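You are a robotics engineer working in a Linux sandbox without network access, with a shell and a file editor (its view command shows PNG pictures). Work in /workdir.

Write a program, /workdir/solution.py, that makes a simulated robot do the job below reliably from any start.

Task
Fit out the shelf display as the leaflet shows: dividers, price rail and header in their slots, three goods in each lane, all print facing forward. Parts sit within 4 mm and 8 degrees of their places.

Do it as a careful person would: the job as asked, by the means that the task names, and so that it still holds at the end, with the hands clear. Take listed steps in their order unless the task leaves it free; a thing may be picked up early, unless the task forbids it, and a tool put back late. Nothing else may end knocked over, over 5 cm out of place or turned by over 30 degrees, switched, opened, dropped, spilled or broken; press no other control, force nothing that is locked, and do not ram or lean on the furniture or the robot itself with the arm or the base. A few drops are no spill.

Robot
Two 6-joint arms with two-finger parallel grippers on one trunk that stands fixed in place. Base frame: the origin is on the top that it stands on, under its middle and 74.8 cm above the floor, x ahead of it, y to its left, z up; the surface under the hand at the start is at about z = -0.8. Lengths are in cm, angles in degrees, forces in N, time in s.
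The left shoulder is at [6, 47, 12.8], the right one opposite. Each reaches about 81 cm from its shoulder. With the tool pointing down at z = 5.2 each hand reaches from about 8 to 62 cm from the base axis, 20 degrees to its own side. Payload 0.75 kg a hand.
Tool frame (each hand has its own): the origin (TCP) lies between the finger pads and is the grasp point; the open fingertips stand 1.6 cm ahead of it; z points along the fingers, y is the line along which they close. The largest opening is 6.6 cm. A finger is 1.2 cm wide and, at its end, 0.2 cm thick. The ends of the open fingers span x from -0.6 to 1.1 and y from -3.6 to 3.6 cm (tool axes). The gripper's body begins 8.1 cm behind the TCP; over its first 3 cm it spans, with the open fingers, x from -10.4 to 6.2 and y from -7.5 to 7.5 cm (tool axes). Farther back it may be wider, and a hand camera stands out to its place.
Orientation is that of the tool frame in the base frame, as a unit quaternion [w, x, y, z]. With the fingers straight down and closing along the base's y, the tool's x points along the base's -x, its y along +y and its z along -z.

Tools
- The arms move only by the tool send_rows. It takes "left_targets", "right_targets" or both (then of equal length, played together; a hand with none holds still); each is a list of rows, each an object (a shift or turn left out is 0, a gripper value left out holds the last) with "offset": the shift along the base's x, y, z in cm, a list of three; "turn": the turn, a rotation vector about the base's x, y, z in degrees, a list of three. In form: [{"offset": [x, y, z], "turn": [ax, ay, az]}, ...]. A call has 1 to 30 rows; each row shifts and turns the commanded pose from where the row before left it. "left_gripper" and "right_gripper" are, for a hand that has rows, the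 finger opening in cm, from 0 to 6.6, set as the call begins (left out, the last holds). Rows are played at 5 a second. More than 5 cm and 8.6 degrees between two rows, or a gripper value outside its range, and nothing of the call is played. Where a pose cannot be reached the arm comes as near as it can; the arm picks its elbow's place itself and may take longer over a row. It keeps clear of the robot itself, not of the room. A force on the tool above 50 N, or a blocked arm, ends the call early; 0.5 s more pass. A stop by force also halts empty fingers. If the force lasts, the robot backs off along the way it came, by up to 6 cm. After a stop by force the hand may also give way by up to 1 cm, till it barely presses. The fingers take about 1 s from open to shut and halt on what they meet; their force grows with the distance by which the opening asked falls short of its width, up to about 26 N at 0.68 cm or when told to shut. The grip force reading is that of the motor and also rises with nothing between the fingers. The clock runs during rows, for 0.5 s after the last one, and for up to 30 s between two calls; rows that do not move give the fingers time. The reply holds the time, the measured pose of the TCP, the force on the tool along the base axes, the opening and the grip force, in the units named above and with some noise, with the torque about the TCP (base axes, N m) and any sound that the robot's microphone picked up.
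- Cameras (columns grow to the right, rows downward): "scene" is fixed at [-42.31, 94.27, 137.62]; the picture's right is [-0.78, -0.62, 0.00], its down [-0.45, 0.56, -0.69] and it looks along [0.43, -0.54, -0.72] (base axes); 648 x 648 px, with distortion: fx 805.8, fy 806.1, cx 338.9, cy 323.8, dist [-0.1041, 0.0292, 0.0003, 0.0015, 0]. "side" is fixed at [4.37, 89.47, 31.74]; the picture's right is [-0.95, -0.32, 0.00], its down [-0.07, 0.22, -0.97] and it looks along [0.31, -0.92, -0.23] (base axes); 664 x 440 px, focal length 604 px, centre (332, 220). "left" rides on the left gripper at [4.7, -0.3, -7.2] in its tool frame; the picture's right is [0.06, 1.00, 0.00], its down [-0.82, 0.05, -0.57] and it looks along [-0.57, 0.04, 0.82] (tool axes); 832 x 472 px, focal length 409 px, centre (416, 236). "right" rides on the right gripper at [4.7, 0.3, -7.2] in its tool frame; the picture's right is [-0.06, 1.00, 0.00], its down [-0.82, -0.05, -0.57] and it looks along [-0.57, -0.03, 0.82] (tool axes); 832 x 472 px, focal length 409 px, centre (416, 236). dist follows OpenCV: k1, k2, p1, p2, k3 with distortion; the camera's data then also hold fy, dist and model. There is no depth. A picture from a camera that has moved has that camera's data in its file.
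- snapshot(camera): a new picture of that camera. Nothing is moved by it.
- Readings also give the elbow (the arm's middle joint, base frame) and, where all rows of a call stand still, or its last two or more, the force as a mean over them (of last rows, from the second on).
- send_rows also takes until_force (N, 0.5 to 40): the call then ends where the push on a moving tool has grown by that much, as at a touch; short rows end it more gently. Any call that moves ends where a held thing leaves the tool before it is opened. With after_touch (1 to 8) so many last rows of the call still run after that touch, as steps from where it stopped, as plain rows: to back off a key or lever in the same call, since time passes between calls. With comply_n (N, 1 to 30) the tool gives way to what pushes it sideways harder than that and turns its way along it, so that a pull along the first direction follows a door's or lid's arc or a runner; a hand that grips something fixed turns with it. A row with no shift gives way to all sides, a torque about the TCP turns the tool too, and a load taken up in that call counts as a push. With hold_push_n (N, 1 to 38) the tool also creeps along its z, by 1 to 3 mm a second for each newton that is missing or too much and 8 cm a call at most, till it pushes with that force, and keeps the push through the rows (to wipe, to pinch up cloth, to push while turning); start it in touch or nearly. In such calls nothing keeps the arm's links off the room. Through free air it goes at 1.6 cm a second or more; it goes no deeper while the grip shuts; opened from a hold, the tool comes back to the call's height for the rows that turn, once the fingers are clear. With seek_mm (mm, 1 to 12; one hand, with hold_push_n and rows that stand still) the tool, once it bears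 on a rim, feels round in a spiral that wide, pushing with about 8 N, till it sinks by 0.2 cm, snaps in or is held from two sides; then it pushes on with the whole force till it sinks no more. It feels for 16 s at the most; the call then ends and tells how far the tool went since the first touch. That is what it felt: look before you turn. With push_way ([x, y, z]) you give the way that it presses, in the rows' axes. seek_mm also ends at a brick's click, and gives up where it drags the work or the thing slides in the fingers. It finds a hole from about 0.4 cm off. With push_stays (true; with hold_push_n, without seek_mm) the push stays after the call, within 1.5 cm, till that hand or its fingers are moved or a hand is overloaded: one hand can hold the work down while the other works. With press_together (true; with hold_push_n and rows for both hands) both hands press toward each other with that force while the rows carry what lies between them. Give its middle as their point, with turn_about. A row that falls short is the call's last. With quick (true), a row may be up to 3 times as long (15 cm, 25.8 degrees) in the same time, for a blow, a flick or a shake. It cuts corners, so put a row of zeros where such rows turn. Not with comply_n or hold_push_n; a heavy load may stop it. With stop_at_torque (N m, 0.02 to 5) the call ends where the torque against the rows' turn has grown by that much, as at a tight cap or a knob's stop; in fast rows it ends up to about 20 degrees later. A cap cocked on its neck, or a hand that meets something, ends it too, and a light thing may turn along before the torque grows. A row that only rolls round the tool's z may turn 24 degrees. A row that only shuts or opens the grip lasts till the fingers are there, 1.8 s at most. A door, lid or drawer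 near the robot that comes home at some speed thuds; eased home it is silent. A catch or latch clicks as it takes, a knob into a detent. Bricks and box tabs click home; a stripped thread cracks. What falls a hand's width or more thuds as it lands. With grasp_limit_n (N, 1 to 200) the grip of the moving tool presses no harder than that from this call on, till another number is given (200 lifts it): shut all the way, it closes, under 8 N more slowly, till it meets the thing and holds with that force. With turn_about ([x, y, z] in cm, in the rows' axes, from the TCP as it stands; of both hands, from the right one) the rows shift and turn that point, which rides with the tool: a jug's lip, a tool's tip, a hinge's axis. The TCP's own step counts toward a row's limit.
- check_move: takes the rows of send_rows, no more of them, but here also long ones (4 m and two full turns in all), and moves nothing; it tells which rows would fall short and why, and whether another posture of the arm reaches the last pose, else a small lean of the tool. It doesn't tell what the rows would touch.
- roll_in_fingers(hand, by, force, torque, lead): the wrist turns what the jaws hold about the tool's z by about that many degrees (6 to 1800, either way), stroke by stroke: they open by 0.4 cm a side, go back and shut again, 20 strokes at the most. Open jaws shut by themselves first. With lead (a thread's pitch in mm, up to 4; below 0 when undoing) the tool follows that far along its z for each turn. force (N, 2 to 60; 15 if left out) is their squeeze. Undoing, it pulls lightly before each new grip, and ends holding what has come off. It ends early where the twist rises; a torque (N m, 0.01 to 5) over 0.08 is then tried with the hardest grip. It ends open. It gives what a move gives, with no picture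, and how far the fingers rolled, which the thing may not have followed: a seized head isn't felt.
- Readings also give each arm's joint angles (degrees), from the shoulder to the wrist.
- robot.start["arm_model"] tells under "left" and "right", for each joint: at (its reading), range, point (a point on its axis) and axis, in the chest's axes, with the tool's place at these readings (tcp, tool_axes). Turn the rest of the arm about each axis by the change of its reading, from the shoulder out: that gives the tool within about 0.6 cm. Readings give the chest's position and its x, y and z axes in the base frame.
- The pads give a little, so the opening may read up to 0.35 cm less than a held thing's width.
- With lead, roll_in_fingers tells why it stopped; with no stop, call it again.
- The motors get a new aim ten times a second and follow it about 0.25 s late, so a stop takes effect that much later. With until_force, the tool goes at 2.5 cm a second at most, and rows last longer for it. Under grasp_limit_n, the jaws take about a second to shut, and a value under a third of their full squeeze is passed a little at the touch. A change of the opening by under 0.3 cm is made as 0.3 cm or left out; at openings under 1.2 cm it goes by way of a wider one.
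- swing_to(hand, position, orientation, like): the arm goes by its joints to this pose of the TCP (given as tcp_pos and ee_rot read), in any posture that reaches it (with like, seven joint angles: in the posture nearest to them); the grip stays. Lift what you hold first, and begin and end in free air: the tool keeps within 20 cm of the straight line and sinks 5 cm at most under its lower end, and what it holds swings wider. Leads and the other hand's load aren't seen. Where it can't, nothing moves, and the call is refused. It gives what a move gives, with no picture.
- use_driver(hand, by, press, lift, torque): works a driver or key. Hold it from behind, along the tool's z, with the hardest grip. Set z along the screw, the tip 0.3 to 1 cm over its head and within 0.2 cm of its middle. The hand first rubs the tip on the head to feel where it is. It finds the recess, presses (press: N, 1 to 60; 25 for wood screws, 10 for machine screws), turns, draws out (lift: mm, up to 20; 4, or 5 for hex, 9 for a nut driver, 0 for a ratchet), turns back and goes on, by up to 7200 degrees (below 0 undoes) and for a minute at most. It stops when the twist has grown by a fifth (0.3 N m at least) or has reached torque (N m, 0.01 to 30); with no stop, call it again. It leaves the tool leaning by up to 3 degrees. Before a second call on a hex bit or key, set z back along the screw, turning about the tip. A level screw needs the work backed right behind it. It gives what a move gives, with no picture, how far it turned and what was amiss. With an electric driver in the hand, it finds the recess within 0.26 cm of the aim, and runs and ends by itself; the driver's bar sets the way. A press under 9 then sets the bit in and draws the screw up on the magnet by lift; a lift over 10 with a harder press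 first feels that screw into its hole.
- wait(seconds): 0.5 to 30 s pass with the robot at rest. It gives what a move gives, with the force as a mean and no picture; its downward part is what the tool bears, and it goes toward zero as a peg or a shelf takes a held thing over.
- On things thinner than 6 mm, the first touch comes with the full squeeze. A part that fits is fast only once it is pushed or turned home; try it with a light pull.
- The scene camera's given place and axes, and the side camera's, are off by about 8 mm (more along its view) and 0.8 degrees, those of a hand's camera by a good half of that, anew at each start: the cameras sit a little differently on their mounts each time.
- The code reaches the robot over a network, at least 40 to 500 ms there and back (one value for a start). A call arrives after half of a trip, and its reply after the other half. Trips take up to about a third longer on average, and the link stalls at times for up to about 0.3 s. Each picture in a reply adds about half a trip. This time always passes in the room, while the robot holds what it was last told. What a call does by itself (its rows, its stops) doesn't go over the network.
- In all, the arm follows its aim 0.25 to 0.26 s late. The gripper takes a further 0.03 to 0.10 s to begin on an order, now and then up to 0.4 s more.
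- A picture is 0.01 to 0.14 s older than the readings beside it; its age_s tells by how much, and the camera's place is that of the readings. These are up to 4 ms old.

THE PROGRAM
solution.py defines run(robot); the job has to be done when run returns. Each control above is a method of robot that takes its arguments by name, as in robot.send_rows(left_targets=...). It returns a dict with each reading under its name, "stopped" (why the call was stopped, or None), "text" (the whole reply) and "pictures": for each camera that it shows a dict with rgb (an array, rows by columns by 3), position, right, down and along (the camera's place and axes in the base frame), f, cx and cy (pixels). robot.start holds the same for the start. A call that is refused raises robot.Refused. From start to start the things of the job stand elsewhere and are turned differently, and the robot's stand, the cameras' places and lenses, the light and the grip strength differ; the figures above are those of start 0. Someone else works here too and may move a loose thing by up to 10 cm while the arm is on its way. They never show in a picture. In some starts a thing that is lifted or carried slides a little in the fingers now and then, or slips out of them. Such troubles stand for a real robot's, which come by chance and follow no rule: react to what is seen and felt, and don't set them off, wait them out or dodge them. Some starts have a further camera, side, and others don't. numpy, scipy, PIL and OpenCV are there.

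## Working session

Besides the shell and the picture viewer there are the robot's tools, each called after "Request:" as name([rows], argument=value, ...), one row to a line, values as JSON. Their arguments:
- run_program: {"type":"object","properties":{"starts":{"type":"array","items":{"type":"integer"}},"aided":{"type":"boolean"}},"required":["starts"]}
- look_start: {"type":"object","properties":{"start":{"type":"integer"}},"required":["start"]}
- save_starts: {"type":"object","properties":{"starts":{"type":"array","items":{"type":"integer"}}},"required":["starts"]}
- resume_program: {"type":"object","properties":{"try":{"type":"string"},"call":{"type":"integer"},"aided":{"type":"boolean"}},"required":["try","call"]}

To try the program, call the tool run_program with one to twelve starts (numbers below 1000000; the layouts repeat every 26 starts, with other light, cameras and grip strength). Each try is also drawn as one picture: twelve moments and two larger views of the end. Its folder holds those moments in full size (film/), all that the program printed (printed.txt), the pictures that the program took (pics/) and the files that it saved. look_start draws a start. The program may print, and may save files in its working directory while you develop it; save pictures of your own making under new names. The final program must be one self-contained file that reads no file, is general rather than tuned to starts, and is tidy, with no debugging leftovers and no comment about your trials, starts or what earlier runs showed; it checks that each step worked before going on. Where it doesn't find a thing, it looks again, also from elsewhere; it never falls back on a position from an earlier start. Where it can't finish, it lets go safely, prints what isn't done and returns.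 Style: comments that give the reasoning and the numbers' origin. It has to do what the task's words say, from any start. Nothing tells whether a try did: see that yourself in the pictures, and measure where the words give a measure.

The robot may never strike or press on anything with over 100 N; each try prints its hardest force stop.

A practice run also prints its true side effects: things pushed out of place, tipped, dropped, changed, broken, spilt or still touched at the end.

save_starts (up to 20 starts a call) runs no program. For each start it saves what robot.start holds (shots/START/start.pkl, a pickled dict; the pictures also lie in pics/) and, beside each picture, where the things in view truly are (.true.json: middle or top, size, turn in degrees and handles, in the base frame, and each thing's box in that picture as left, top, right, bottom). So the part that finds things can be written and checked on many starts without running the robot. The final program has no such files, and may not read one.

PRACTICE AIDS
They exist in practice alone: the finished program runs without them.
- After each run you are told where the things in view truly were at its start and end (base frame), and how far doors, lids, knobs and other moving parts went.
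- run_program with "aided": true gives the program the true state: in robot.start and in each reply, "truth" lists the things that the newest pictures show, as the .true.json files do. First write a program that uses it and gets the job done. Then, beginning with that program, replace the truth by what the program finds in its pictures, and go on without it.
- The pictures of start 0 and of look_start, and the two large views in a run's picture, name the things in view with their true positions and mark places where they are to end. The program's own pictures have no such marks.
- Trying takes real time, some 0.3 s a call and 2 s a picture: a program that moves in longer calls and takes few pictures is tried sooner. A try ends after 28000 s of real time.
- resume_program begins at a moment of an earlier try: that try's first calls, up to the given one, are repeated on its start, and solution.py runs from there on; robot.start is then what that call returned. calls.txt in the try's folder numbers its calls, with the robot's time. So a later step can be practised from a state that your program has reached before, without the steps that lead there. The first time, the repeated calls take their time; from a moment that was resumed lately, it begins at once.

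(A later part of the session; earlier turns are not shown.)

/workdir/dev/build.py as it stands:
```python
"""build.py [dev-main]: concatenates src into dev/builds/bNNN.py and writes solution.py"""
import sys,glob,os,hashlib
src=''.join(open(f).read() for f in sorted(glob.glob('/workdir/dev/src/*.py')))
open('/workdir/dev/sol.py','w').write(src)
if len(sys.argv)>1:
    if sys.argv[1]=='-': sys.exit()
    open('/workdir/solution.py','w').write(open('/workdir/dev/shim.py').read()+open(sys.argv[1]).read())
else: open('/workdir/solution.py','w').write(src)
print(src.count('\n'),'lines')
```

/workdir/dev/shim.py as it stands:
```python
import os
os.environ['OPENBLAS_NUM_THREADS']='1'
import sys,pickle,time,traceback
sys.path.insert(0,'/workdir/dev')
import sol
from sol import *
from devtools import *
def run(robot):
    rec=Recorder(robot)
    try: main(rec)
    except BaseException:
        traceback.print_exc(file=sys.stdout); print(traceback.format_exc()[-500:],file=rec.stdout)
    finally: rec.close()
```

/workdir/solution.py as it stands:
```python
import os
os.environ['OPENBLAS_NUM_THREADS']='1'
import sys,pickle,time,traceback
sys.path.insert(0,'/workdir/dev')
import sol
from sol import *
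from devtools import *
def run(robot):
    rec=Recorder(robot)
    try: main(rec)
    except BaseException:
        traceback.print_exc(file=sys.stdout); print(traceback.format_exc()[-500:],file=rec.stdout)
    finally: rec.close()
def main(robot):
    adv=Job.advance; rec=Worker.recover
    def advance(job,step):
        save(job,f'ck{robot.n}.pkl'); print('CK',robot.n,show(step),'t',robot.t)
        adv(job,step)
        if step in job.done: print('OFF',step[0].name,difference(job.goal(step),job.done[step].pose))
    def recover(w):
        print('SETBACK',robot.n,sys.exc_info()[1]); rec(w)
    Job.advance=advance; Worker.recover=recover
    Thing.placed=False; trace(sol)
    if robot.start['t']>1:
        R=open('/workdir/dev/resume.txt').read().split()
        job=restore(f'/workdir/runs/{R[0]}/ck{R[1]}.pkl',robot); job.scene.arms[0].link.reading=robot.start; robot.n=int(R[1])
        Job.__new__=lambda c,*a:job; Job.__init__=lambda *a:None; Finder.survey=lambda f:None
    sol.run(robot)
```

```bash
cd /workdir/dev; cat src/d_view.py src/e_calib.py
```

```text
# ---------------------------------------------------------------------------
# Pictures. All measuring is done with the two hand cameras: at the display, a
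# pixel of the fixed scene camera spans 2 mm.
# ---------------------------------------------------------------------------

# Corners of a finger's outline as its own camera sees it, in tool axes with y counted from
# the pad: outer knee, outer tip, the two ends of the pad's front edge, inner knee.
# They were triangulated from pictures at several openings.
FINGER_OUTLINE = np.array([[1.914, 2.497, -3.7], [0.851, 0.166, 1.6], [1.08, 0.0, 1.58],
                           [-0.131, -0.011, 1.561], [-2.007, 0.508, -3.7]])

# Tints as hue, its spread and the least saturation. They hold once the colour cast is taken
# out, for which the grey fingers serve; the table then stays under a saturation of 0.25.
BLUE, GREEN, ORANGE, YELLOW, RED = (208, 28, 0.36), (132, 36, 0.3), (22, 14, 0.42), (49, 11, 0.42), (0, 24, 0.36)
# White has no hue and is told by its brightness: a divider's lit top as it stands, or its lit face as it lies.
WHITE, LYING_WHITE = "white", "lying white"


class Lens:
    """A hand camera's pinhole model, and the part of its picture that the fingers leave free."""

    def __init__(self, picture):
        self.focal = np.array([picture["f"], picture.get("fy", picture["f"])])
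        # The given centre counts from a pixel's corner, array indices from its middle.
        self.centre = np.array([picture["cx"], picture["cy"]]) - 0.5
        self.size = np.array(picture["rgb"].shape[1::-1])
        self.matrix = np.array([[self.focal[0], 0, self.centre[0]], [0, self.focal[1], self.centre[1]], [0, 0, 1]])
        self.balance = np.ones(3, np.float32)

    def project(self, camera, points):
        local = (points - origin(camera)[..., None, :]) @ camera[..., :3, :3]
        return local[..., :2] / np.maximum(local[..., 2:], 0.05) * self.focal + self.centre

    def rays(self, pixels):
        return unit(np.c_[(pixels - self.centre) / self.focal, np.ones(len(pixels))])

    def free_area(self, mount, gap):
        free = np.zeros(self.size[::-1], np.uint8)
        free[3:-3, 3:-3] = 1
        blade = np.vstack([FINGER_OUTLINE, [[-2.3, 0.5, -5], [-2, 2.7, -5]]])
        knee = np.array(list(itertools.product([-2.3, 2.6], [0.3, 2.7], [-4, -6])))
        for side, part in itertools.product((1, -1), (blade, knee)):
            corners = self.project(mount, (part + [0, gap / 2, 0]) * [1, side, 1])
            hull = cv2.convexHull(corners.round().astype(np.int32))
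            cv2.fillConvexPoly(free, hull, 0)
            cv2.polylines(free, [hull], True, 0, 11)
        return free.astype(bool)

    def within(self, area, pixels):
        column, row = np.moveaxis(np.clip(pixels + 0.5, 0, self.size - 1).astype(int), -1, 0)
        return area[row, column]


class View:
    """One picture of a hand camera; `in_front` are the solids of the other arm at that moment."""

    def __init__(self, arm, picture, gap, in_front):
        self.arm, self.lens, self.gap, self.in_front = arm, arm.lens, gap, in_front
        self.rgb = np.ascontiguousarray(picture["rgb"])
        if "dist" in picture:
            self.rgb = cv2.undistort(self.rgb, self.lens.matrix, np.asarray(picture["dist"], float))
        self.joints = drawn_joints(arm.shoulder, picture_pose(picture) @ inverse(arm.given_mount))
        self.reckon_pose()

    def reckon_pose(self):
        self.pose = self.arm.tool_at(self.joints) @ self.arm.mount

    @cached_property
    def area(self):
        return self.lens.free_area(self.arm.mount, self.gap)

    def project(self, points):
        return self.lens.project(self.pose, points)

    def sees(self, points, solids=()):
        seen = self.lens.within(self.area, self.project(points))
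        seen[seen] = in_sight([*solids, *self.in_front], origin(self.pose), points[seen])
        return seen

    def colours(self, pixels):
        flat = pixels.reshape(-1, 2)
        # cv2.remap wants a 2-D map with fewer than 2^15 columns.
        padded = np.resize(flat, (len(flat) // 1024 + 1, 1024, 2)).astype(np.float32)
        found = cv2.remap(self.rgb, padded, None, cv2.INTER_LINEAR, borderMode=cv2.BORDER_REPLICATE)
        return found.reshape(-1, 3)[:len(flat)].reshape(*pixels.shape[:-1], 3) * self.lens.balance

    def finger_colour(self):
        x, side, z = grid([0.2, 0.5, 0.8], [-1, 1], [0.8, 1.0, 1.2])
        return self.colours(self.lens.project(self.arm.mount, np.c_[x, side * self.gap / 2, z])).mean(0)

    def tinted(self, tint):
        """For each pixel of the picture at half size, how much it has the tint."""
        small = cv2.resize(self.rgb, None, fx=0.5, fy=0.5, interpolation=cv2.INTER_AREA)
        like, light = likeness(small * self.lens.balance, tint), small.min(2)
        if tint == WHITE:  # a narrow bright line
            around = cv2.morphologyEx(light, cv2.MORPH_OPEN, np.ones((8, 8))) + 1.0
            like *= np.clip((light / around - 1.08) / 0.17, 0, 1)
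        elif tint == LYING_WHITE:  # with red weighed against blue, it is a quarter brighter than the bluish table
            around = np.median((small * self.lens.balance)[self.area[::2, ::2]].min(1)) + 1.0
            like *= np.clip((small @ (self.lens.balance * [2, 0, -1]) / around - 1.2) / 0.3, 0, 1)
        return like

    def cross_sections(self, camera, points, tangents, steps):
        """Colours at these steps, in pixels, across the projected edges; also the edges' pixels and normals.

        Seen in the picture, an edge's inner side is on the right of its tangent; it comes first.
        """
        pixels = self.lens.project(camera, points)
        along = unit(self.lens.project(camera, points + 0.01 * tangents) - pixels)
        normals = np.stack([along[:, 1], -along[:, 0]], -1)
        lines = pixels[:, None] + steps[:, None] * normals[:, None]
        strips = lines + np.array([-1, 0, 1])[:, None, None, None] * along[:, None]
        return self.colours(strips).mean(0), pixels, normals


def picture_pose(picture):
    pose = shift(*picture["position"])
    axes = np.array([picture["right"], picture["down"], picture["along"]]).T
    pose[:3, :3] = Rotation.from_matrix(axes).as_matrix()
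    return pose


def along_edge(start, end, count, inset=0.1):
    """Points along an edge, clear of its corners, each with the edge's direction."""
    start, end = np.asarray(start, float), np.asarray(end, float)
    share = np.linspace(inset, 1 - inset, count)[:, None]
    return np.hstack([start + share * (end - start), np.tile(unit(end - start), (count, 1))])


def slope(profiles):
    """The change a pixel along profiles that are sampled every half pixel."""
    return 2 * ndimage.gaussian_filter1d(profiles, 1.3, axis=1, order=1, mode="nearest")


def likeness(rgb, tint):
    """How much colours have the tint, from 0 to 1. The limits are soft, and near black the hue is only grain."""
    hue, saturation, value = np.moveaxis(cv2.cvtColor(rgb.astype(np.float32), cv2.COLOR_RGB2HSV), -1, 0)
    if tint in (WHITE, LYING_WHITE):
        return np.clip((0.36 - saturation) / 0.16, 0, 1)
    middle, spread, least = tint
    shares = (saturation - least) / 0.14 + 0.5, (spread - np.abs(wrap(hue - middle))) / 6 + 0.5, value / 15 - 1
    return np.clip(shares, 0, 1).prod(0)


# ---------------------------------------------------------------------------
# Calibration. The joint readings are off by degrees and the cameras' mounts by
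# millimetres, while a slot leaves half a millimetre of play. The slots of the
# display's base make a target from which all of these errors are found, together
# with the base's own place and size.
# ---------------------------------------------------------------------------

# The display's frame lies in the middle of the base's top, x to the back, y to the left.
# Sizes are those of the kit at scale 1, measured from rectified pictures; the whole kit
# is larger or smaller by one common factor, which the calibration finds.
LANE = 6.6
DIVIDER_LINES = (-1.5 * LANE, -0.5 * LANE, 0.5 * LANE, 1.5 * LANE)
RAIL_LINE, HEADER_LINE, BACK_BAR_HEIGHT = -8.096, 8.5, 2.0
BASE_HALF, BASE_THICKNESS = (9.4, 12.2), 1.6
# Each slot: its middle and its half sizes in x and y.
SLOTS = np.array([(x, y, 0, 1.048, 0.192) for y in DIVIDER_LINES for x in (-5, 5)]
                 + [(RAIL_LINE, y, 0, 0.204, 1.059) for y in (-LANE, LANE)]
                 + [(HEADER_LINE, y, BACK_BAR_HEIGHT, 0.177, 1.044) for y in (-LANE, LANE)])

# How far the seats of an arm's joints and camera are likely to be off, in cm and degrees.
FLAW_SIZES = np.repeat([(0.25, 0.45), *[(0.06, 0.15)] * 5, (0.5, 0.5)], 3, axis=1)
FLAW_SIZES[range(6), JOINT_AXES] = 1.2, 0.7, 0.7, 4, 3, 4


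def slot_edges():
    rows = []
    for x, y, z, a, b in SLOTS:
        corners = [(x + a, y + b, z), (x + a, y - b, z), (x - a, y - b, z), (x - a, y + b, z)]
        for start, end in zip(corners, corners[1:] + corners[:1]):
            is_long = norm(np.subtract(end, start)) > 1
            rows.append(along_edge(start, end, 6) if is_long else along_edge(start, end, 2, 0.45))
    return np.hsplit(np.vstack(rows), 2)


def finger_edges(gap):
    rows = []
    for first, count, inset in ((0, 8, 0.15), (2, 5, 0.25), (3, 8, 0.1)):
        start, end = FINGER_OUTLINE[first:first + 2] + [0, gap / 2, 0]
        rows += [along_edge(end, start, count, inset), along_edge(start * [1, -1, 1], end * [1, -1, 1], count, inset)]
    return np.hsplit(np.vstack(rows), 2)


class Edges:
    """Model points together with where, within `reach` pixels, a view shows a step from dark to light."""

    def __init__(self, view, camera, points, tangents, reach):
        steps = np.arange(-reach - 2.5, reach + 2.6, 0.5)
        profiles, pixels, normals = view.cross_sections(camera, points, tangents, steps)
        rise = slope(profiles.mean(-1))
        best = (rise * (1 - 0.4 * (steps / reach) ** 2))[:, 5:-5].argmax(1) + 5  # of two like edges, the nearer one
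        before, peak, after = (rise[np.arange(len(best)), best + k] for k in (-1, 0, 1))
        between = 0.5 * (before - after) / np.minimum(before + after - 2 * peak, -1e-9)
        found = (peak > 4) & (np.abs(between) < 1)  # grain alone gives up to 4 grey levels a pixel
        pixels += (steps[best] + 0.5 * between)[:, None] * normals
        self.view, self.sought = view, len(points)
        self.points, self.pixels, self.normals = points[found], pixels[found], normals[found]

    def misfit(self, camera):
        """Distances in pixels, with `camera` given in the frame of the model points."""
        return ((self.view.lens.project(camera, self.points) - self.pixels) * self.normals).sum(1)


def fit_camera(view, camera, points, tangents, reaches, usable, spread):
    """Move `camera` until the model's dark shapes lie on those in the picture."""
    for reach in reaches:
        seen = view.lens.within(usable, view.lens.project(camera, points))
        edges = Edges(view, camera, points[seen], tangents[seen], reach)
        fit = least_squares(lambda six: np.r_[edges.misfit(camera @ motion(six)), six / spread],
                            np.zeros(6), loss="soft_l1", f_scale=reach / 6)
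        camera = camera @ motion(fit.x)
    return camera, edges


def slot_blobs(view):
    """Dark marks of a slot's size: their pixels, their places on the table, and which run along x."""
    grey = cv2.GaussianBlur(view.rgb.astype(np.float32).mean(2), (0, 0), 0.8)
    ground = cv2.morphologyEx(grey, cv2.MORPH_CLOSE, np.ones((15, 15)))
    dark = (grey < 0.75 * ground) & view.lens.free_area(view.arm.mount, view.gap)
    labels, _ = ndimage.label(dark, np.ones((3, 3)))
    camera, blobs = view.pose, []
    for number, box in enumerate(ndimage.find_objects(labels), 1):
        pixels = np.argwhere(labels[box] == number)[:, ::-1] + [box[1].start, box[0].start]
        if not 15 < len(pixels) < 900:
            continue
        # A slot is 2.1 by 0.4 cm. The base's top is taken to be at z = 1, which the wide limits make up for.
        rays = view.lens.rays(pixels) @ camera[:3, :3].T
        spots = (origin(camera) - rays * (origin(camera)[Z] - 1.0) / rays[:, 2:])[:, :2]
        spread, axes = np.linalg.eigh(np.cov(spots.T))
        width, length = np.sqrt(12 * np.abs(spread))
        if 1.4 < length < 3.2 and 0.15 < width < 0.8:
            blobs.append((pixels.mean(0), complex(*spots.mean(0)), abs(axes[0, 1]) > 0.707))
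    return [np.array(column) for column in zip(*blobs)]


def sight_base(view):
    """The camera's pose in the display's frame at scale 1 and the slots' edges, or None."""
    blobs = slot_blobs(view)
    if not blobs:
        return None
    pixels, spots, lengthwise = blobs
    # Any two marks, taken as two of the ten slots in the base's top, tell where the other slots have to be.
    model = SLOTS[:10, 0] + 1j * SLOTS[:10, 1]
    alike = lengthwise[:, None] == (SLOTS[:10, 3] > 1)
    best, best_gaps = 5.5, None
    for (i, k), (j, m) in itertools.combinations(np.argwhere(alike), 2):
        if i == j or k == m:
            continue
        factor = (spots[i] - spots[j]) / (model[k] - model[m])
        if 0.75 < abs(factor) < 1.3 and abs(np.angle(factor)) < 0.7:
            gaps = np.abs(spots[:, None] - spots[i] - factor * (model - model[k])) + 9 * ~alike
            score = np.maximum(0, 1 - (gaps.min(0) / 1.2) ** 2).sum()
            if score > best:
                best, best_gaps = score, gaps
    if best_gaps is None:
        return None
    matched = np.flatnonzero(best_gaps.min(0) < 1.2)
    # Six divider slots alone would fit as well one lane over.
    if len(matched) < 7:
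        return None
    _, rotation, offset = cv2.solvePnP(SLOTS[matched, :3], pixels[best_gaps.argmin(0)[matched]],
                                       view.lens.matrix, None)
    camera = inverse(motion(np.r_[offset.ravel(), np.degrees(rotation.ravel())]))
    usable = view.lens.free_area(view.arm.mount, view.gap)
    camera, edges = fit_camera(view, camera, *slot_edges(), (4, 2.5, 2), usable, 10.0)
    # A slot has 16 edge points, and a right fit leaves them under half a pixel off.
    if len(edges.points) < 70 or np.median(np.abs(edges.misfit(camera))) > 0.45:
        return None
    return camera, edges


def sight_fingers(views):
    """The camera's pose in the tool's frame and its fingers' edges, or None.

    In the mean of several pictures everything but the fingers is blurred away.
    """
    view = copy.copy(views[0])
    view.rgb = np.mean([each.rgb for each in views], 0).astype(np.uint8)
    usable = np.zeros(view.rgb.shape[:2], bool)
    usable[8:-8, 8:-8] = True
    mount, edges = fit_camera(view, view.arm.given_mount, *finger_edges(view.gap), (60, 40, 25, 12, 5, 2.5), usable,
                              np.array([1, 1, 1, 0.1, 0.1, 0.1]))
    if len(edges.points) <= 0.8 * edges.sought or np.quantile(np.abs(edges.misfit(mount)), 0.8) > 1:
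        return None
    return mount, edges


def condensed(camera, edges):
    """A sighting as joints, camera pose, and 6 x 7 weights that give the edges' misfit for a step from that pose."""
    misfit = edges.misfit(camera)
    slopes = np.array([edges.misfit(camera @ motion(step)) - misfit for step in 1e-3 * np.eye(6)]).T / 1e-3
    # Edges are good to half a pixel; stray ones count for little.
    weights = np.c_[slopes, misfit] / (0.5 + 2 * misfit**2)[:, None]
    return edges.view.joints, camera, np.linalg.qr(weights, mode="r")[:6]


def sighting_misfit(seen, weights, expected):
    return (np.einsum("...ab,...b->...a", weights[..., :6], difference(seen, expected)) + weights[..., 6]).ravel()


class Calibration:
    def __init__(self, arms):
        self.views, self.slots = {arm: [] for arm in arms}, {arm: [] for arm in arms}
        self.fingers = {}
        self.base = None  # x, y, z, heading and scale of the display

    def add(self, view):
        self.views[view.arm].append(view)
        sighting = sight_base(view)
        if sighting is not None:
            self.slots[view.arm].append(condensed(*sighting))
            if self.base is None:
                pose = view.pose @ inverse(sighting[0])
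                self.base = np.r_[origin(pose), heading(pose), 1.0]

    def misfit(self, values):
        """Take the base and the arms to be as `values` says, and tell how badly that fits."""
        self.base = values[:5]
        parts = [[(values[4] - 1) / 0.08], values[5:]]
        for arm, flaws in zip(self.slots, values[5:].reshape(-1, 7, 6)):
            arm.assume(flaws * FLAW_SIZES)
            if self.slots[arm]:
                joints, seen, weights = map(np.array, zip(*self.slots[arm]))
                cameras = inverse(shift(*values[:3]) @ turn(Z, values[3])) @ arm.tool_at(joints) @ arm.mount
                cameras[:, :3, 3] /= values[4]
                parts.append(sighting_misfit(seen, weights, cameras))
            if arm in self.fingers:
                parts.append(sighting_misfit(*self.fingers[arm][1:], arm.mount))
        return np.concatenate(parts)

    def solve(self):
        """Bring the arms' models up to date; gives the display's pose and scale."""
        for arm, views in self.views.items():
            if views and (sighting := sight_fingers(views)):
                self.fingers[arm] = condensed(*sighting)
        values = np.r_[self.base, np.ravel([arm.flaws / FLAW_SIZES for arm in self.slots])]
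        for loss in ("linear", "cauchy"):  # the second pass discounts a sighting that disagrees with the rest
            values = least_squares(self.misfit, values, x_scale="jac", loss=loss, f_scale=4, ftol=1e-4, max_nfev=60).x
        self.misfit(values)
        for view in itertools.chain(*self.views.values()):
            view.reckon_pose()
        for arm in self.fingers:
            grey = np.median([unit(view.finger_colour()) for view in self.views[arm]], 0)
            arm.lens.balance *= grey.mean() / grey
        return shift(*self.base[:3]) @ turn(Z, self.base[3]), self.base[4]
```

```bash
cd /workdir/dev; sed -n 1,97p src/f_things.py; sed -n 275,400p src/f_things.py; cat src/h_move.py
```

```text
# ---------------------------------------------------------------------------
# The parts: their shapes, and how their poses are read from pictures. A part's
# frame lies in the middle of its foot, z up, the print facing -x. Sizes are for
# scale 1 and were measured in pictures unrolled onto the parts' faces.
# ---------------------------------------------------------------------------

SAMPLES = 1200  # points on a skin, so some 4 mm apart on a good


def oval(half_x, half_y, z, label, power=2.0):
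    """A level, rounded ring that has corners where a label ends, `label` degrees to either side of the front."""
    angles = np.radians(np.interp(np.arange(36), [0, 24, 36], [label - 180, 180 - label, 180 + label]))
    rays = np.c_[np.cos(angles), np.sin(angles)]
    return np.c_[rays / norm(rays / [half_x, half_y], power, axis=1, keepdims=True), np.full(36, z)]


class Shape:
    """A skin stretched over rings of corners, as samples of its faces and of its edges.

    `cover` tells, for a point of the skin, what share of it around there has the tint.
    """

    def __init__(self, tint, rings, cover):
        self.tint = tint
        count, corners = len(rings[0]), np.vstack(rings)
        faces = [[k * count + n % count for k, n in ((low, a), (low, a + 1), (low + 1, a + 1), (low + 1, a))]
                 for low in range(len(rings) - 1) for a in range(count)]
        faces += [list(range(count))[::-1], list(range(len(corners) - count, len(corners)))]
        beside = {}
        for face in faces:
            middle = (corners[face].min(0) + corners[face].max(0)) / 2
            normal = unit(np.cross(corners[face], corners[np.roll(face, -1)]).sum(0))
            beside.update({side: (middle, normal) for side in zip(face, np.roll(face, -1))})
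        # Each edge is listed once for either face: point, tangent, then normal and cover of its own and the other face.
        rows = []
        for a, b in beside:
            samples = int(norm((corners[b] - corners[a]) * [1, 1, 2]) / 0.45) + 1
            for row in along_edge(corners[b], corners[a], samples, 0.5 / samples):
                rows.append(np.concatenate([row, *([*normal, cover(*(0.98 * row[:3] + 0.02 * middle))]
                                                   for middle, normal in (beside[a, b], beside[b, a]))]))
        self.edges = np.array(rows)
        self.rim = self.edges[::len(rows) // 30, :3]
        # Of a white part that stands, only the lit top stands out.
        triangles = np.array([(middle, corners[a], corners[b]) for (a, b), (middle, normal) in beside.items()
                              if tint != WHITE or normal[Z] > 0.9])
        areas = np.cross(triangles[:, 1] - triangles[:, 0], triangles[:, 2] - triangles[:, 0])
        random, total = np.random.default_rng(0), np.cumsum(norm(areas, axis=1))
        picks = random.permutation(np.searchsorted(total, np.linspace(0, total[-1], SAMPLES // 2)))
        points = np.einsum("nk,nkd->nd", random.dirichlet([1, 1, 1], len(picks)), triangles[picks])
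        # Each sample has a twin opposite, so that front and back are told apart by the very same spots.
        self.points, self.normals = (np.hstack([half, half * [-1, -1, 1]]).reshape(-1, 3)
                                     for half in (points, unit(areas[picks])))
        self.cover = np.array([cover(*point) for point in self.points])

    def pierce(self, middles, radius):
        """Add the rims of small dark holes in the top."""
        rims = (shift(*middles.T)[:, None] @ turn(Z, np.arange(0, 360, 45)) @ shift(radius)).reshape(-1, 4, 4)
        self.edges = np.vstack([self.edges, *([*origin(rim), *rim[:3, Y], 0, 0, 1, 0, 0, 0, -1, 0] for rim in rims)])

    def outline(self, eye):
        """The edges that show from `eye`: points, tangents, and whether their inner side has the tint."""
        points, tangents, own, other = np.split(self.edges, [3, 6, 10], 1)
        sight = unit(eye - points)
        facing, beyond = (own[:, :3] * sight).sum(1), (other[:, :3] * sight).sum(1)
        pale_foot = (other[:, Z] < -0.9) & (own[:, Z] < 0.9) & (own[:, 3] < 0.4)  # it merges with the table
        shows = (facing > 0) & (beyond <= 0) & ~pale_foot
        # Besides the silhouette there are the rim of an end and the border of a label.
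        shows |= (facing > 0.15) & (beyond > 0.15) & (np.abs(own[:, Z]) > 0.9) & (np.abs(other[:, Z]) < 0.1)
        shows |= (facing > 0.25) & (beyond > 0.25) & (own[:, 3] > 0.9) & (other[:, 3] < 0.3)
        return points[shows], tangents[shows], own[shows, 3] > 0.4


CAN_LABEL, BOTTLE_LABEL = 62.7, 55.4  # degrees to either side of the front


def box_cover(x, y, z):
    if x < -2.299:  # the front: a white wave under large white letters
        return 0.0 if z < 2.75 else 0.15 if 3.9 < z < 7.4 and abs(y) < 1.8 else 0.85
    return 0.0 if x > 2.299 and 0.65 < z < 3.65 and abs(y) < 2.15 else 1.0  # the back has a bar code


def can_cover(x, y, z):
    if 2.1 < z < 10.1 and np.degrees(np.arctan2(abs(y), -x)) < CAN_LABEL:
        return 0.5 if z < 4.3 else 0.15
    return float(0.27 < z < 11.7)  # both ends are bare metal


def bottle_cover(x, y, z):
    return 0.1 if 3.2 < z < 7.65 and np.degrees(np.arctan2(abs(y), -x)) < BOTTLE_LABEL else float(z < 11.45)


def header_cover(x, y, z):
    return 0.35 if x < -0.149 and 13.7 < z < 16.3 and abs(y) < 8.8 else 1.0  # a line of white letters


        evidence = []
        for view in views:
            # What is hidden is judged once, on a coarse net of rays.
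            rows, columns = np.mgrid[6:view.lens.size[1]:12, 6:view.lens.size[0]:12]
            rays = view.lens.rays(np.c_[columns.ravel(), rows.ravel()])
            ends = place(view.pose, rays * (100 if slack else norm(self.points().mean(0) - origin(view.pose))))
            like = cv2.dilate(view.tinted(shape.tint), np.ones([2 * int(slack * view.lens.focal[0] / 70) + 1] * 2))
            clear = cv2.resize(np.float32(view.sees(ends, screens).reshape(rows.shape)), like.shape[::-1])
            evidence.append((view, like, clear * view.area[::2, ::2]))

        def match(poses, count):
            points = self.points(count, poses)
            normals = shape.normals[:count] @ np.swapaxes(poses[..., :3, :3], -1, -2)
            total, weight = 0, np.full(points.shape[:-1], 1e-6)
            for view, like, clear in evidence:
                pixels = np.clip(view.project(points) + 0.5, 0, view.lens.size - 1).astype(int)
                column, row = np.moveaxis(pixels // 2, -1, 0)
                # Seen at a glancing angle, a face mirrors the room and loses its colour.
                facing = (unit(origin(view.pose) - points) * normals).sum(-1)
                shown = clear[row, column] * np.maximum(facing - 0.15, 0)**2
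                total, weight = total + shown * like[row, column], weight + shown
            known, odds = np.minimum(8 * weight, 1), plain[:count] + (tinted - plain)[:count] * total / weight
            return (known * odds).sum(-1) / (known.sum(-1) + 0.1 * count)

        return match

    def nestle(self, views, screens, solids):
        """Move the thing from a very rough pose to where its colours fit best without its piercing the solids."""
        match, centre = self.matcher(views, screens), self.pose @ self.middle

        def posed(steps):
            return centre @ motion(steps * [1.5, 1.5, 1.5, 20, 20, 60]) @ inverse(self.middle)

        def merit(poses):
            return match(poses, 200) + 0.2 * np.minimum(room_among(solids, self.outline(poses), 0) + 0.3, 0)

        self.pose = posed(climb(lambda steps: merit(posed(steps)), np.zeros(6), 1))

    def edge_merits(self, view, spread, screens, reach):
        """How much the view looks like the thing's border at each half pixel across its edges, `reach` cm each way,
        and by how many half pixels each row of `spread` moves the edges."""
        camera, tint = inverse(self.pose) @ view.pose, self.kind.shape.tint
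        points, tangents, tinted = self.kind.shape.outline(origin(camera) / self.scale)
        seen = view.sees(place(self.pose, points * self.scale), screens)
        points, tangents, tinted = points[seen] * self.scale, tangents[seen], tinted[seen, None]
        if len(points) < 8:
            return None
        reach *= view.lens.focal[0] / norm(points - origin(camera), axis=1).mean()
        pitch = max(0.5, reach / 35)
        count = round(reach / pitch) + 6
        profiles, pixels, normals = view.cross_sections(camera, points, tangents, pitch * np.arange(-count, count + 1))
        light = profiles.min(-1) + 1
        like = np.where(tinted & (tint != WHITE), likeness(profiles, tint),
                        likeness(profiles, WHITE) * light / ndimage.maximum_filter1d(light, 41))
        # A border is a change of colour, well above the grain, with the thing's colour on its inner side only.
        merit = norm(slope(profiles), axis=-1) * np.roll(like, 3, 1) * (1 - 0.8 * np.roll(like, -3, 1))
        peaks = merit / (merit + 8) * (merit == ndimage.maximum_filter1d(merit, 3))
        # Each is widened to what the camera's own pose may be off by.
        merit = np.max([np.roll(peaks, k, 1) * np.exp(-(k / 6)**2) for k in range(-10, 11)], 0)
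        merit[:, :6] = merit[:, -6:] = 0
        moved = view.lens.project(motion(-1e-3 * spread) @ camera, points)
        return merit, 1e3 / pitch * ((moved - pixels) * normals).sum(-1)

    def fit(self, views, spread, screens):
        """Move the thing's edges onto those in the views. Gives how well they agree, from 0 to 1."""
        prior, step, agreement = self.pose, np.zeros(6), 0.0
        for reach, width in ((2.2, 1), (1.5, 0.7), (0.4, 0.1)):  # from coarse to fine
            found = [each for view in views if (each := self.edge_merits(view, spread, screens, reach))]

            def merits(steps):
                for merit, slopes in found:
                    count, length = merit.shape
                    columns = np.clip((steps - step) @ slopes + length / 2, 0, length - 1)
                    yield merit[np.arange(count), columns.astype(int)]

            if found:
                # Neighbouring points err alike, so a view counts for little more with many of them than with few.
                best = climb(lambda steps: sum(80 * each.sum(-1) / (each.shape[-1] + 40) for each in merits(steps))
                             - (steps**2).sum(-1) / 2, step, width)
                agreement, step = np.concatenate(list(merits(best))).mean(), best
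                self.pose = prior @ motion(step @ spread)
        return agreement

    def locate(self, views, spread, screens, starts=shift([0])):
        """Find the pose from a rough one, setting out from each of the `starts`, which are relative to it."""
        views = sorted(views, key=lambda view: -view.sees(self.points(), screens).mean()
                       / apart(view.pose, self.pose))[:6]
        screens = [solid for solid in screens
                   if any(solid.grown(2).hides(origin(view.pose), self.points()).any() for view in views)]
        match = self.matcher(views, screens)
        rough, trials = self.pose, []
        for self.pose in rough @ starts:
            trials.append((self.fit(views, spread, screens), match(self.pose, SAMPLES), self.pose))
        edges, colour, self.pose = max(trials, key=lambda trial: trial[0] + 2 * trial[1]
                                       - 0.04 * apart(trial[2] @ self.middle, rough @ self.middle))
        lead = colour - match(self.pose @ turn(Z, np.arange(60, 301, 30)), SAMPLES).max()
        # Glare and shade take much of the colour, so it needs only to make up what the edges lack.
        found = edges > self.least_agreement and edges + colour > (0.25 if self.placed else 0.46)
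        return Sighting(edges, colour, lead, found)


def climb(score, start, width):
    """The six numbers near `start` that score highest, by differential evolution."""
    random = np.random.default_rng(0)
    trials = np.vstack([start, start + width * random.normal(size=(300, 6)) * random.uniform(0, 1.3, (300, 1))])
    for _ in range(16):
        best = trials[np.argsort(-score(trials))[:16]]
        first, second, third = random.choice(best, (3, 120))
        leaps = width * random.normal(size=first.shape) * (random.uniform(size=first.shape) < 0.1)
        trials = np.vstack([best, first + 0.5 * (second - third) + leaps])
    return best[0]


# ---------------------------------------------------------------------------
# Getting about: routes that keep clear of everything, and places to look from.
# ---------------------------------------------------------------------------

MARGIN = 1.6  # a moving arm strays about a centimetre from its path
SWAY = np.array([0.8, 0.8, 0.6, 0.5, 0.5, 0.45])  # about how many cm the hand moves for a degree of each joint
PARKED = {"left": np.array([-10, 5, 65, 0, 100, 0.0]), "right": np.array([15, 7, 65, 0, 100, 0.0])}  # high, to the side


def travel(first, second):
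    return norm((second - first) * SWAY, axis=-1)


class Mover:
    def __init__(self, scene):
        self.scene, self.random = scene, np.random.default_rng(0)

    def waypoints(self, arm, ends, count):
        """Postures between and above the two ends."""
        tools = arm.tool_at(ends)
        share = self.random.uniform(-0.1, 1.1, (count, 1)).clip(0, 1)
        stray = self.random.normal(size=(count, 6)) * self.random.uniform(0, 1, (count, 1))
        rise = self.random.uniform(0, 24, count)
        poses = turn(Z, 70 * stray[:, 3]) @ tools[(share[:, 0] > self.random.uniform(size=count)).astype(int)]
        poses[:, :3, 3] = origin(tools[0]) + share * (origin(tools[1]) - origin(tools[0])) + stray[:, :3] * [10, 10, 0]
        raised = shift(z=np.array([3, 6, 10, 14, 18]))[:, None] @ tools
        backed = tools @ shift(z=-np.array([4, 8, 13]))[:, None]
        nearby = shift(*self.random.normal(0, 6, (3, count // 3, 2))) @ tools
        poses = np.concatenate([*raised, *backed, *nearby, shift(z=rise) @ poses])
        mixed = ends[0] + share * (ends[1] - ends[0]) + 20 * stray - np.outer(rise, [0, 1, 0, 0, 0, 0])
        return np.vstack([arm.joints_for(poses), mixed[::2]])

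    def route(self, arm, goal, solids):
        """Postures that lead to `goal`, or None: A* over random waypoints, each leg checked when it comes up."""
        ends = np.array([arm.joints, goal])
        load = arm.load_balls
        tight = arm.rooms(ends, solids, arm.gap, load)
        upward = arm.tool_at(ends)[:, 2, :3]

        def allowed(joints, tipping, closer):
            # Near an end that is itself in a tight spot, less than the margin has to do.
            gone = np.sqrt(np.cumsum(((joints[:, None] - ends) * SWAY)**2, -1))[..., [1, 2, 5, 5]]
            granted = tight - closer * np.array([3, 1, 1, 1]) + gone * [0.02, 0.04, 0.07, 0.07]
            needed = np.minimum(MARGIN, granted.min(1))
            fine = (arm.rooms(joints, solids, arm.gap, load) > needed).all(-1)
            if load is not None:  # tipping a load more than need be would twist it in the fingers
                tipped = norm(arm.tool_at(joints)[:, None, 2, :3] - upward, axis=-1).sum(1)
                fine &= tipped < norm(upward[0] - upward[1]) + tipping
            return fine

        # First the straight way, then more waypoints and more leeway.
        for count, *leeway in ((0, 0.5, 0.2), (80, 0.5, 0.2), (200, 0.6, 0.2), (120, 1.5, 0.2), (300, 4, 0.5)):
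            nodes = self.waypoints(arm, ends, count)
            nodes = nodes[joint_room(nodes) > 2]
            nodes = np.vstack([ends, nodes[allowed(nodes, *leeway)]]) if len(nodes) else ends
            lengths = travel(nodes[:, None], nodes)
            queue, reached = [(0.0, 0.0, 0, 0)], {}
            for _ in range(60 + 5 * count):
                while queue and queue[0][2] in reached:
                    heapq.heappop(queue)
                if not queue:
                    break
                _, cost, node, before = heapq.heappop(queue)
                leg = np.linspace(nodes[before], nodes[node], int(lengths[before, node] / 1.5) + 2)
                if not allowed(leg, *leeway).all():
                    continue
                reached[node] = [*reached.get(before, []), nodes[node]]
                if node == 1:
                    return reached[node][1:]
                for other in set(range(len(nodes))) - set(reached):
                    further = cost + lengths[node, other] + 4  # a halt counts as 4 cm of way
                    heapq.heappush(queue, (further + 1.3 * lengths[other, 1] + 4 * (other != 1), further, other, node))
        return None

    def go(self, arm, goal):
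        """Take the arm to a posture, over the goods if it can: one of them may have been moved unseen."""
        scene, other = self.scene, self.scene.other(arm)

        def hindrances():
            # The robot stops an arm short of itself by its own reckoning; after a stop, give it a wider berth.
            berth = 0 if arm.aim_known else self.random.uniform(0, 3)
            return scene.around(arm) + [solid.grown(berth) for solid in scene.robot + other.solids() if berth]

        above = arm.room(np.array([arm.joints, goal]), scene.goods_layer, arm.gap, arm.load_balls).min() > 0.8
        route = self.route(arm, goal, hindrances() + scene.goods_layer * int(above))
        if route is None and other.load is None and travel(goal, PARKED[arm.side]) > 0:
            self.park(other)
        route = route or self.route(arm, goal, scene.around(arm))
        if route is None:
            raise Setback(f"the {arm.side} arm finds no free way")
        for joints in route:
            arm.sweep(joints, 3.0 if arm.load is None else 2.2)

    def park(self, arm):
        if travel(arm.joints, PARKED[arm.side]) > 3:
            self.go(arm, PARKED[arm.side])

    def make_room(self, arm, tools):
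        """Send the other arm away if it is near where this one is going to work."""
        other = self.scene.other(arm)
        if other.load is None and arm.room(arm.joints_for(tools), other.solids(), WIDEST, arm.load_balls).min() < FAR:
            self.park(other)

    def viewpoint(self, arm, points, distance, elevation=(35, 85), azimuth=(0, 360), earlier=(), subject=None,
                  keep_off=(), haste=1.0):
        """The posture from which the camera best sees `points`, or None.

        The ranges say from where to look; directions other than those of the `earlier`
        views are preferred, and so is a short way there, the more the greater the `haste`.
        """
        count, centre = 4000, points.mean(0)
        # The last three ranges roll the camera and aim it a little aside, so that the points may clear the fingers.
        spread = [self.random.uniform(*limits, count)
                  for limits in (azimuth, elevation, distance, (0, 360), (-20, 0), (-12, 12))]
        cameras = (shift(*centre) @ turn(Z, spread[0]) @ turn(Y, -90 - spread[1]) @ shift(z=-spread[2])
                   @ turn(Z, spread[3]) @ turn(X, spread[4]) @ turn(Y, spread[5]))
        joints = arm.joints_for(cameras @ inverse(arm.mount), passes=0)
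        usable = np.flatnonzero(joint_room(joints) > 3)[:600]
        cameras, joints = cameras[usable], joints[usable]
        area = cv2.erode(arm.lens.free_area(arm.mount, arm.gap).astype(np.uint8), np.ones((31, 31))) > 0
        seen = arm.lens.within(area, arm.lens.project(cameras, points))
        seen &= in_sight(self.scene.screens(subject) + self.scene.other(arm).solids(), origin(cameras)[:, None], points)
        fresh = np.full(len(joints), 0.9)
        for view in earlier:
            fresh = np.minimum(fresh, norm(unit(origin(cameras) - centre) - unit(origin(view.pose) - centre), axis=-1))
        score = 2 * seen.mean(1) + fresh - haste * travel(arm.joints, joints) / 250
        if subject is not None and subject.kind in PANELS:  # edge-on, a sheet shows neither its ends nor its tabs
            score += 1.5 * np.minimum(np.abs(unit(origin(cameras) - centre) @ subject.pose[:3, X]), 0.45)
        order = [k for k in np.argsort(-score) if seen[k].mean() > 0.25]
        solids = [*self.scene.around(arm), *self.scene.goods_layer, *keep_off]
        for first in range(0, len(order), 40):
            some = joints[order[first:first + 40]]
            free = arm.room(some, solids, arm.gap) > MARGIN + 0.6
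            if free.any():
                return some[free.argmax()]
        return None

    def snap(self, arm):
        picture = arm.link.robot.snapshot(camera=arm.side)["pictures"][arm.side]
        return View(arm, picture, arm.gap, self.scene.other(arm).solids())

    def look(self, arm, points, distance, **wishes):
        """Go where the points can be seen and take a picture; a list of that one view, or of none."""
        if arm.gap < WIDEST - 0.4:
            arm.grip(WIDEST)
        for _ in range(2):
            joints = self.viewpoint(arm, points, distance, **wishes)
            if joints is not None:
                with suppress(Setback):
                    self.go(arm, joints)
                    return [self.snap(arm)]
        return []
```

```bash
cd /workdir/dev; python3 build.py; cp -r src src_v055; cp ../solution.py solution_v055.py; awk 'length>120' ../solution.py; python3 -m pyflakes ../solution.py 2>&1 | head; grep -n -E "truth|open\(|pickle|print\(|imwrite" ../solution.py; cd /tmp && python3 -c "
import importlib.util as u; s=u.spec_from_file_location('s','/workdir/solution.py'); m=u.module_from_spec(s); s.loader.exec_module(m); print('imports ok')"
```

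```text
2496 lines
python3.13: No module named pyflakes
2492:        print("The display is fitted out.")
2495:        print(f"Stopped, as {trouble}. Not in place:", ", ".join(f"{count} x {name}" for name, count in left.items()))
imports ok
```

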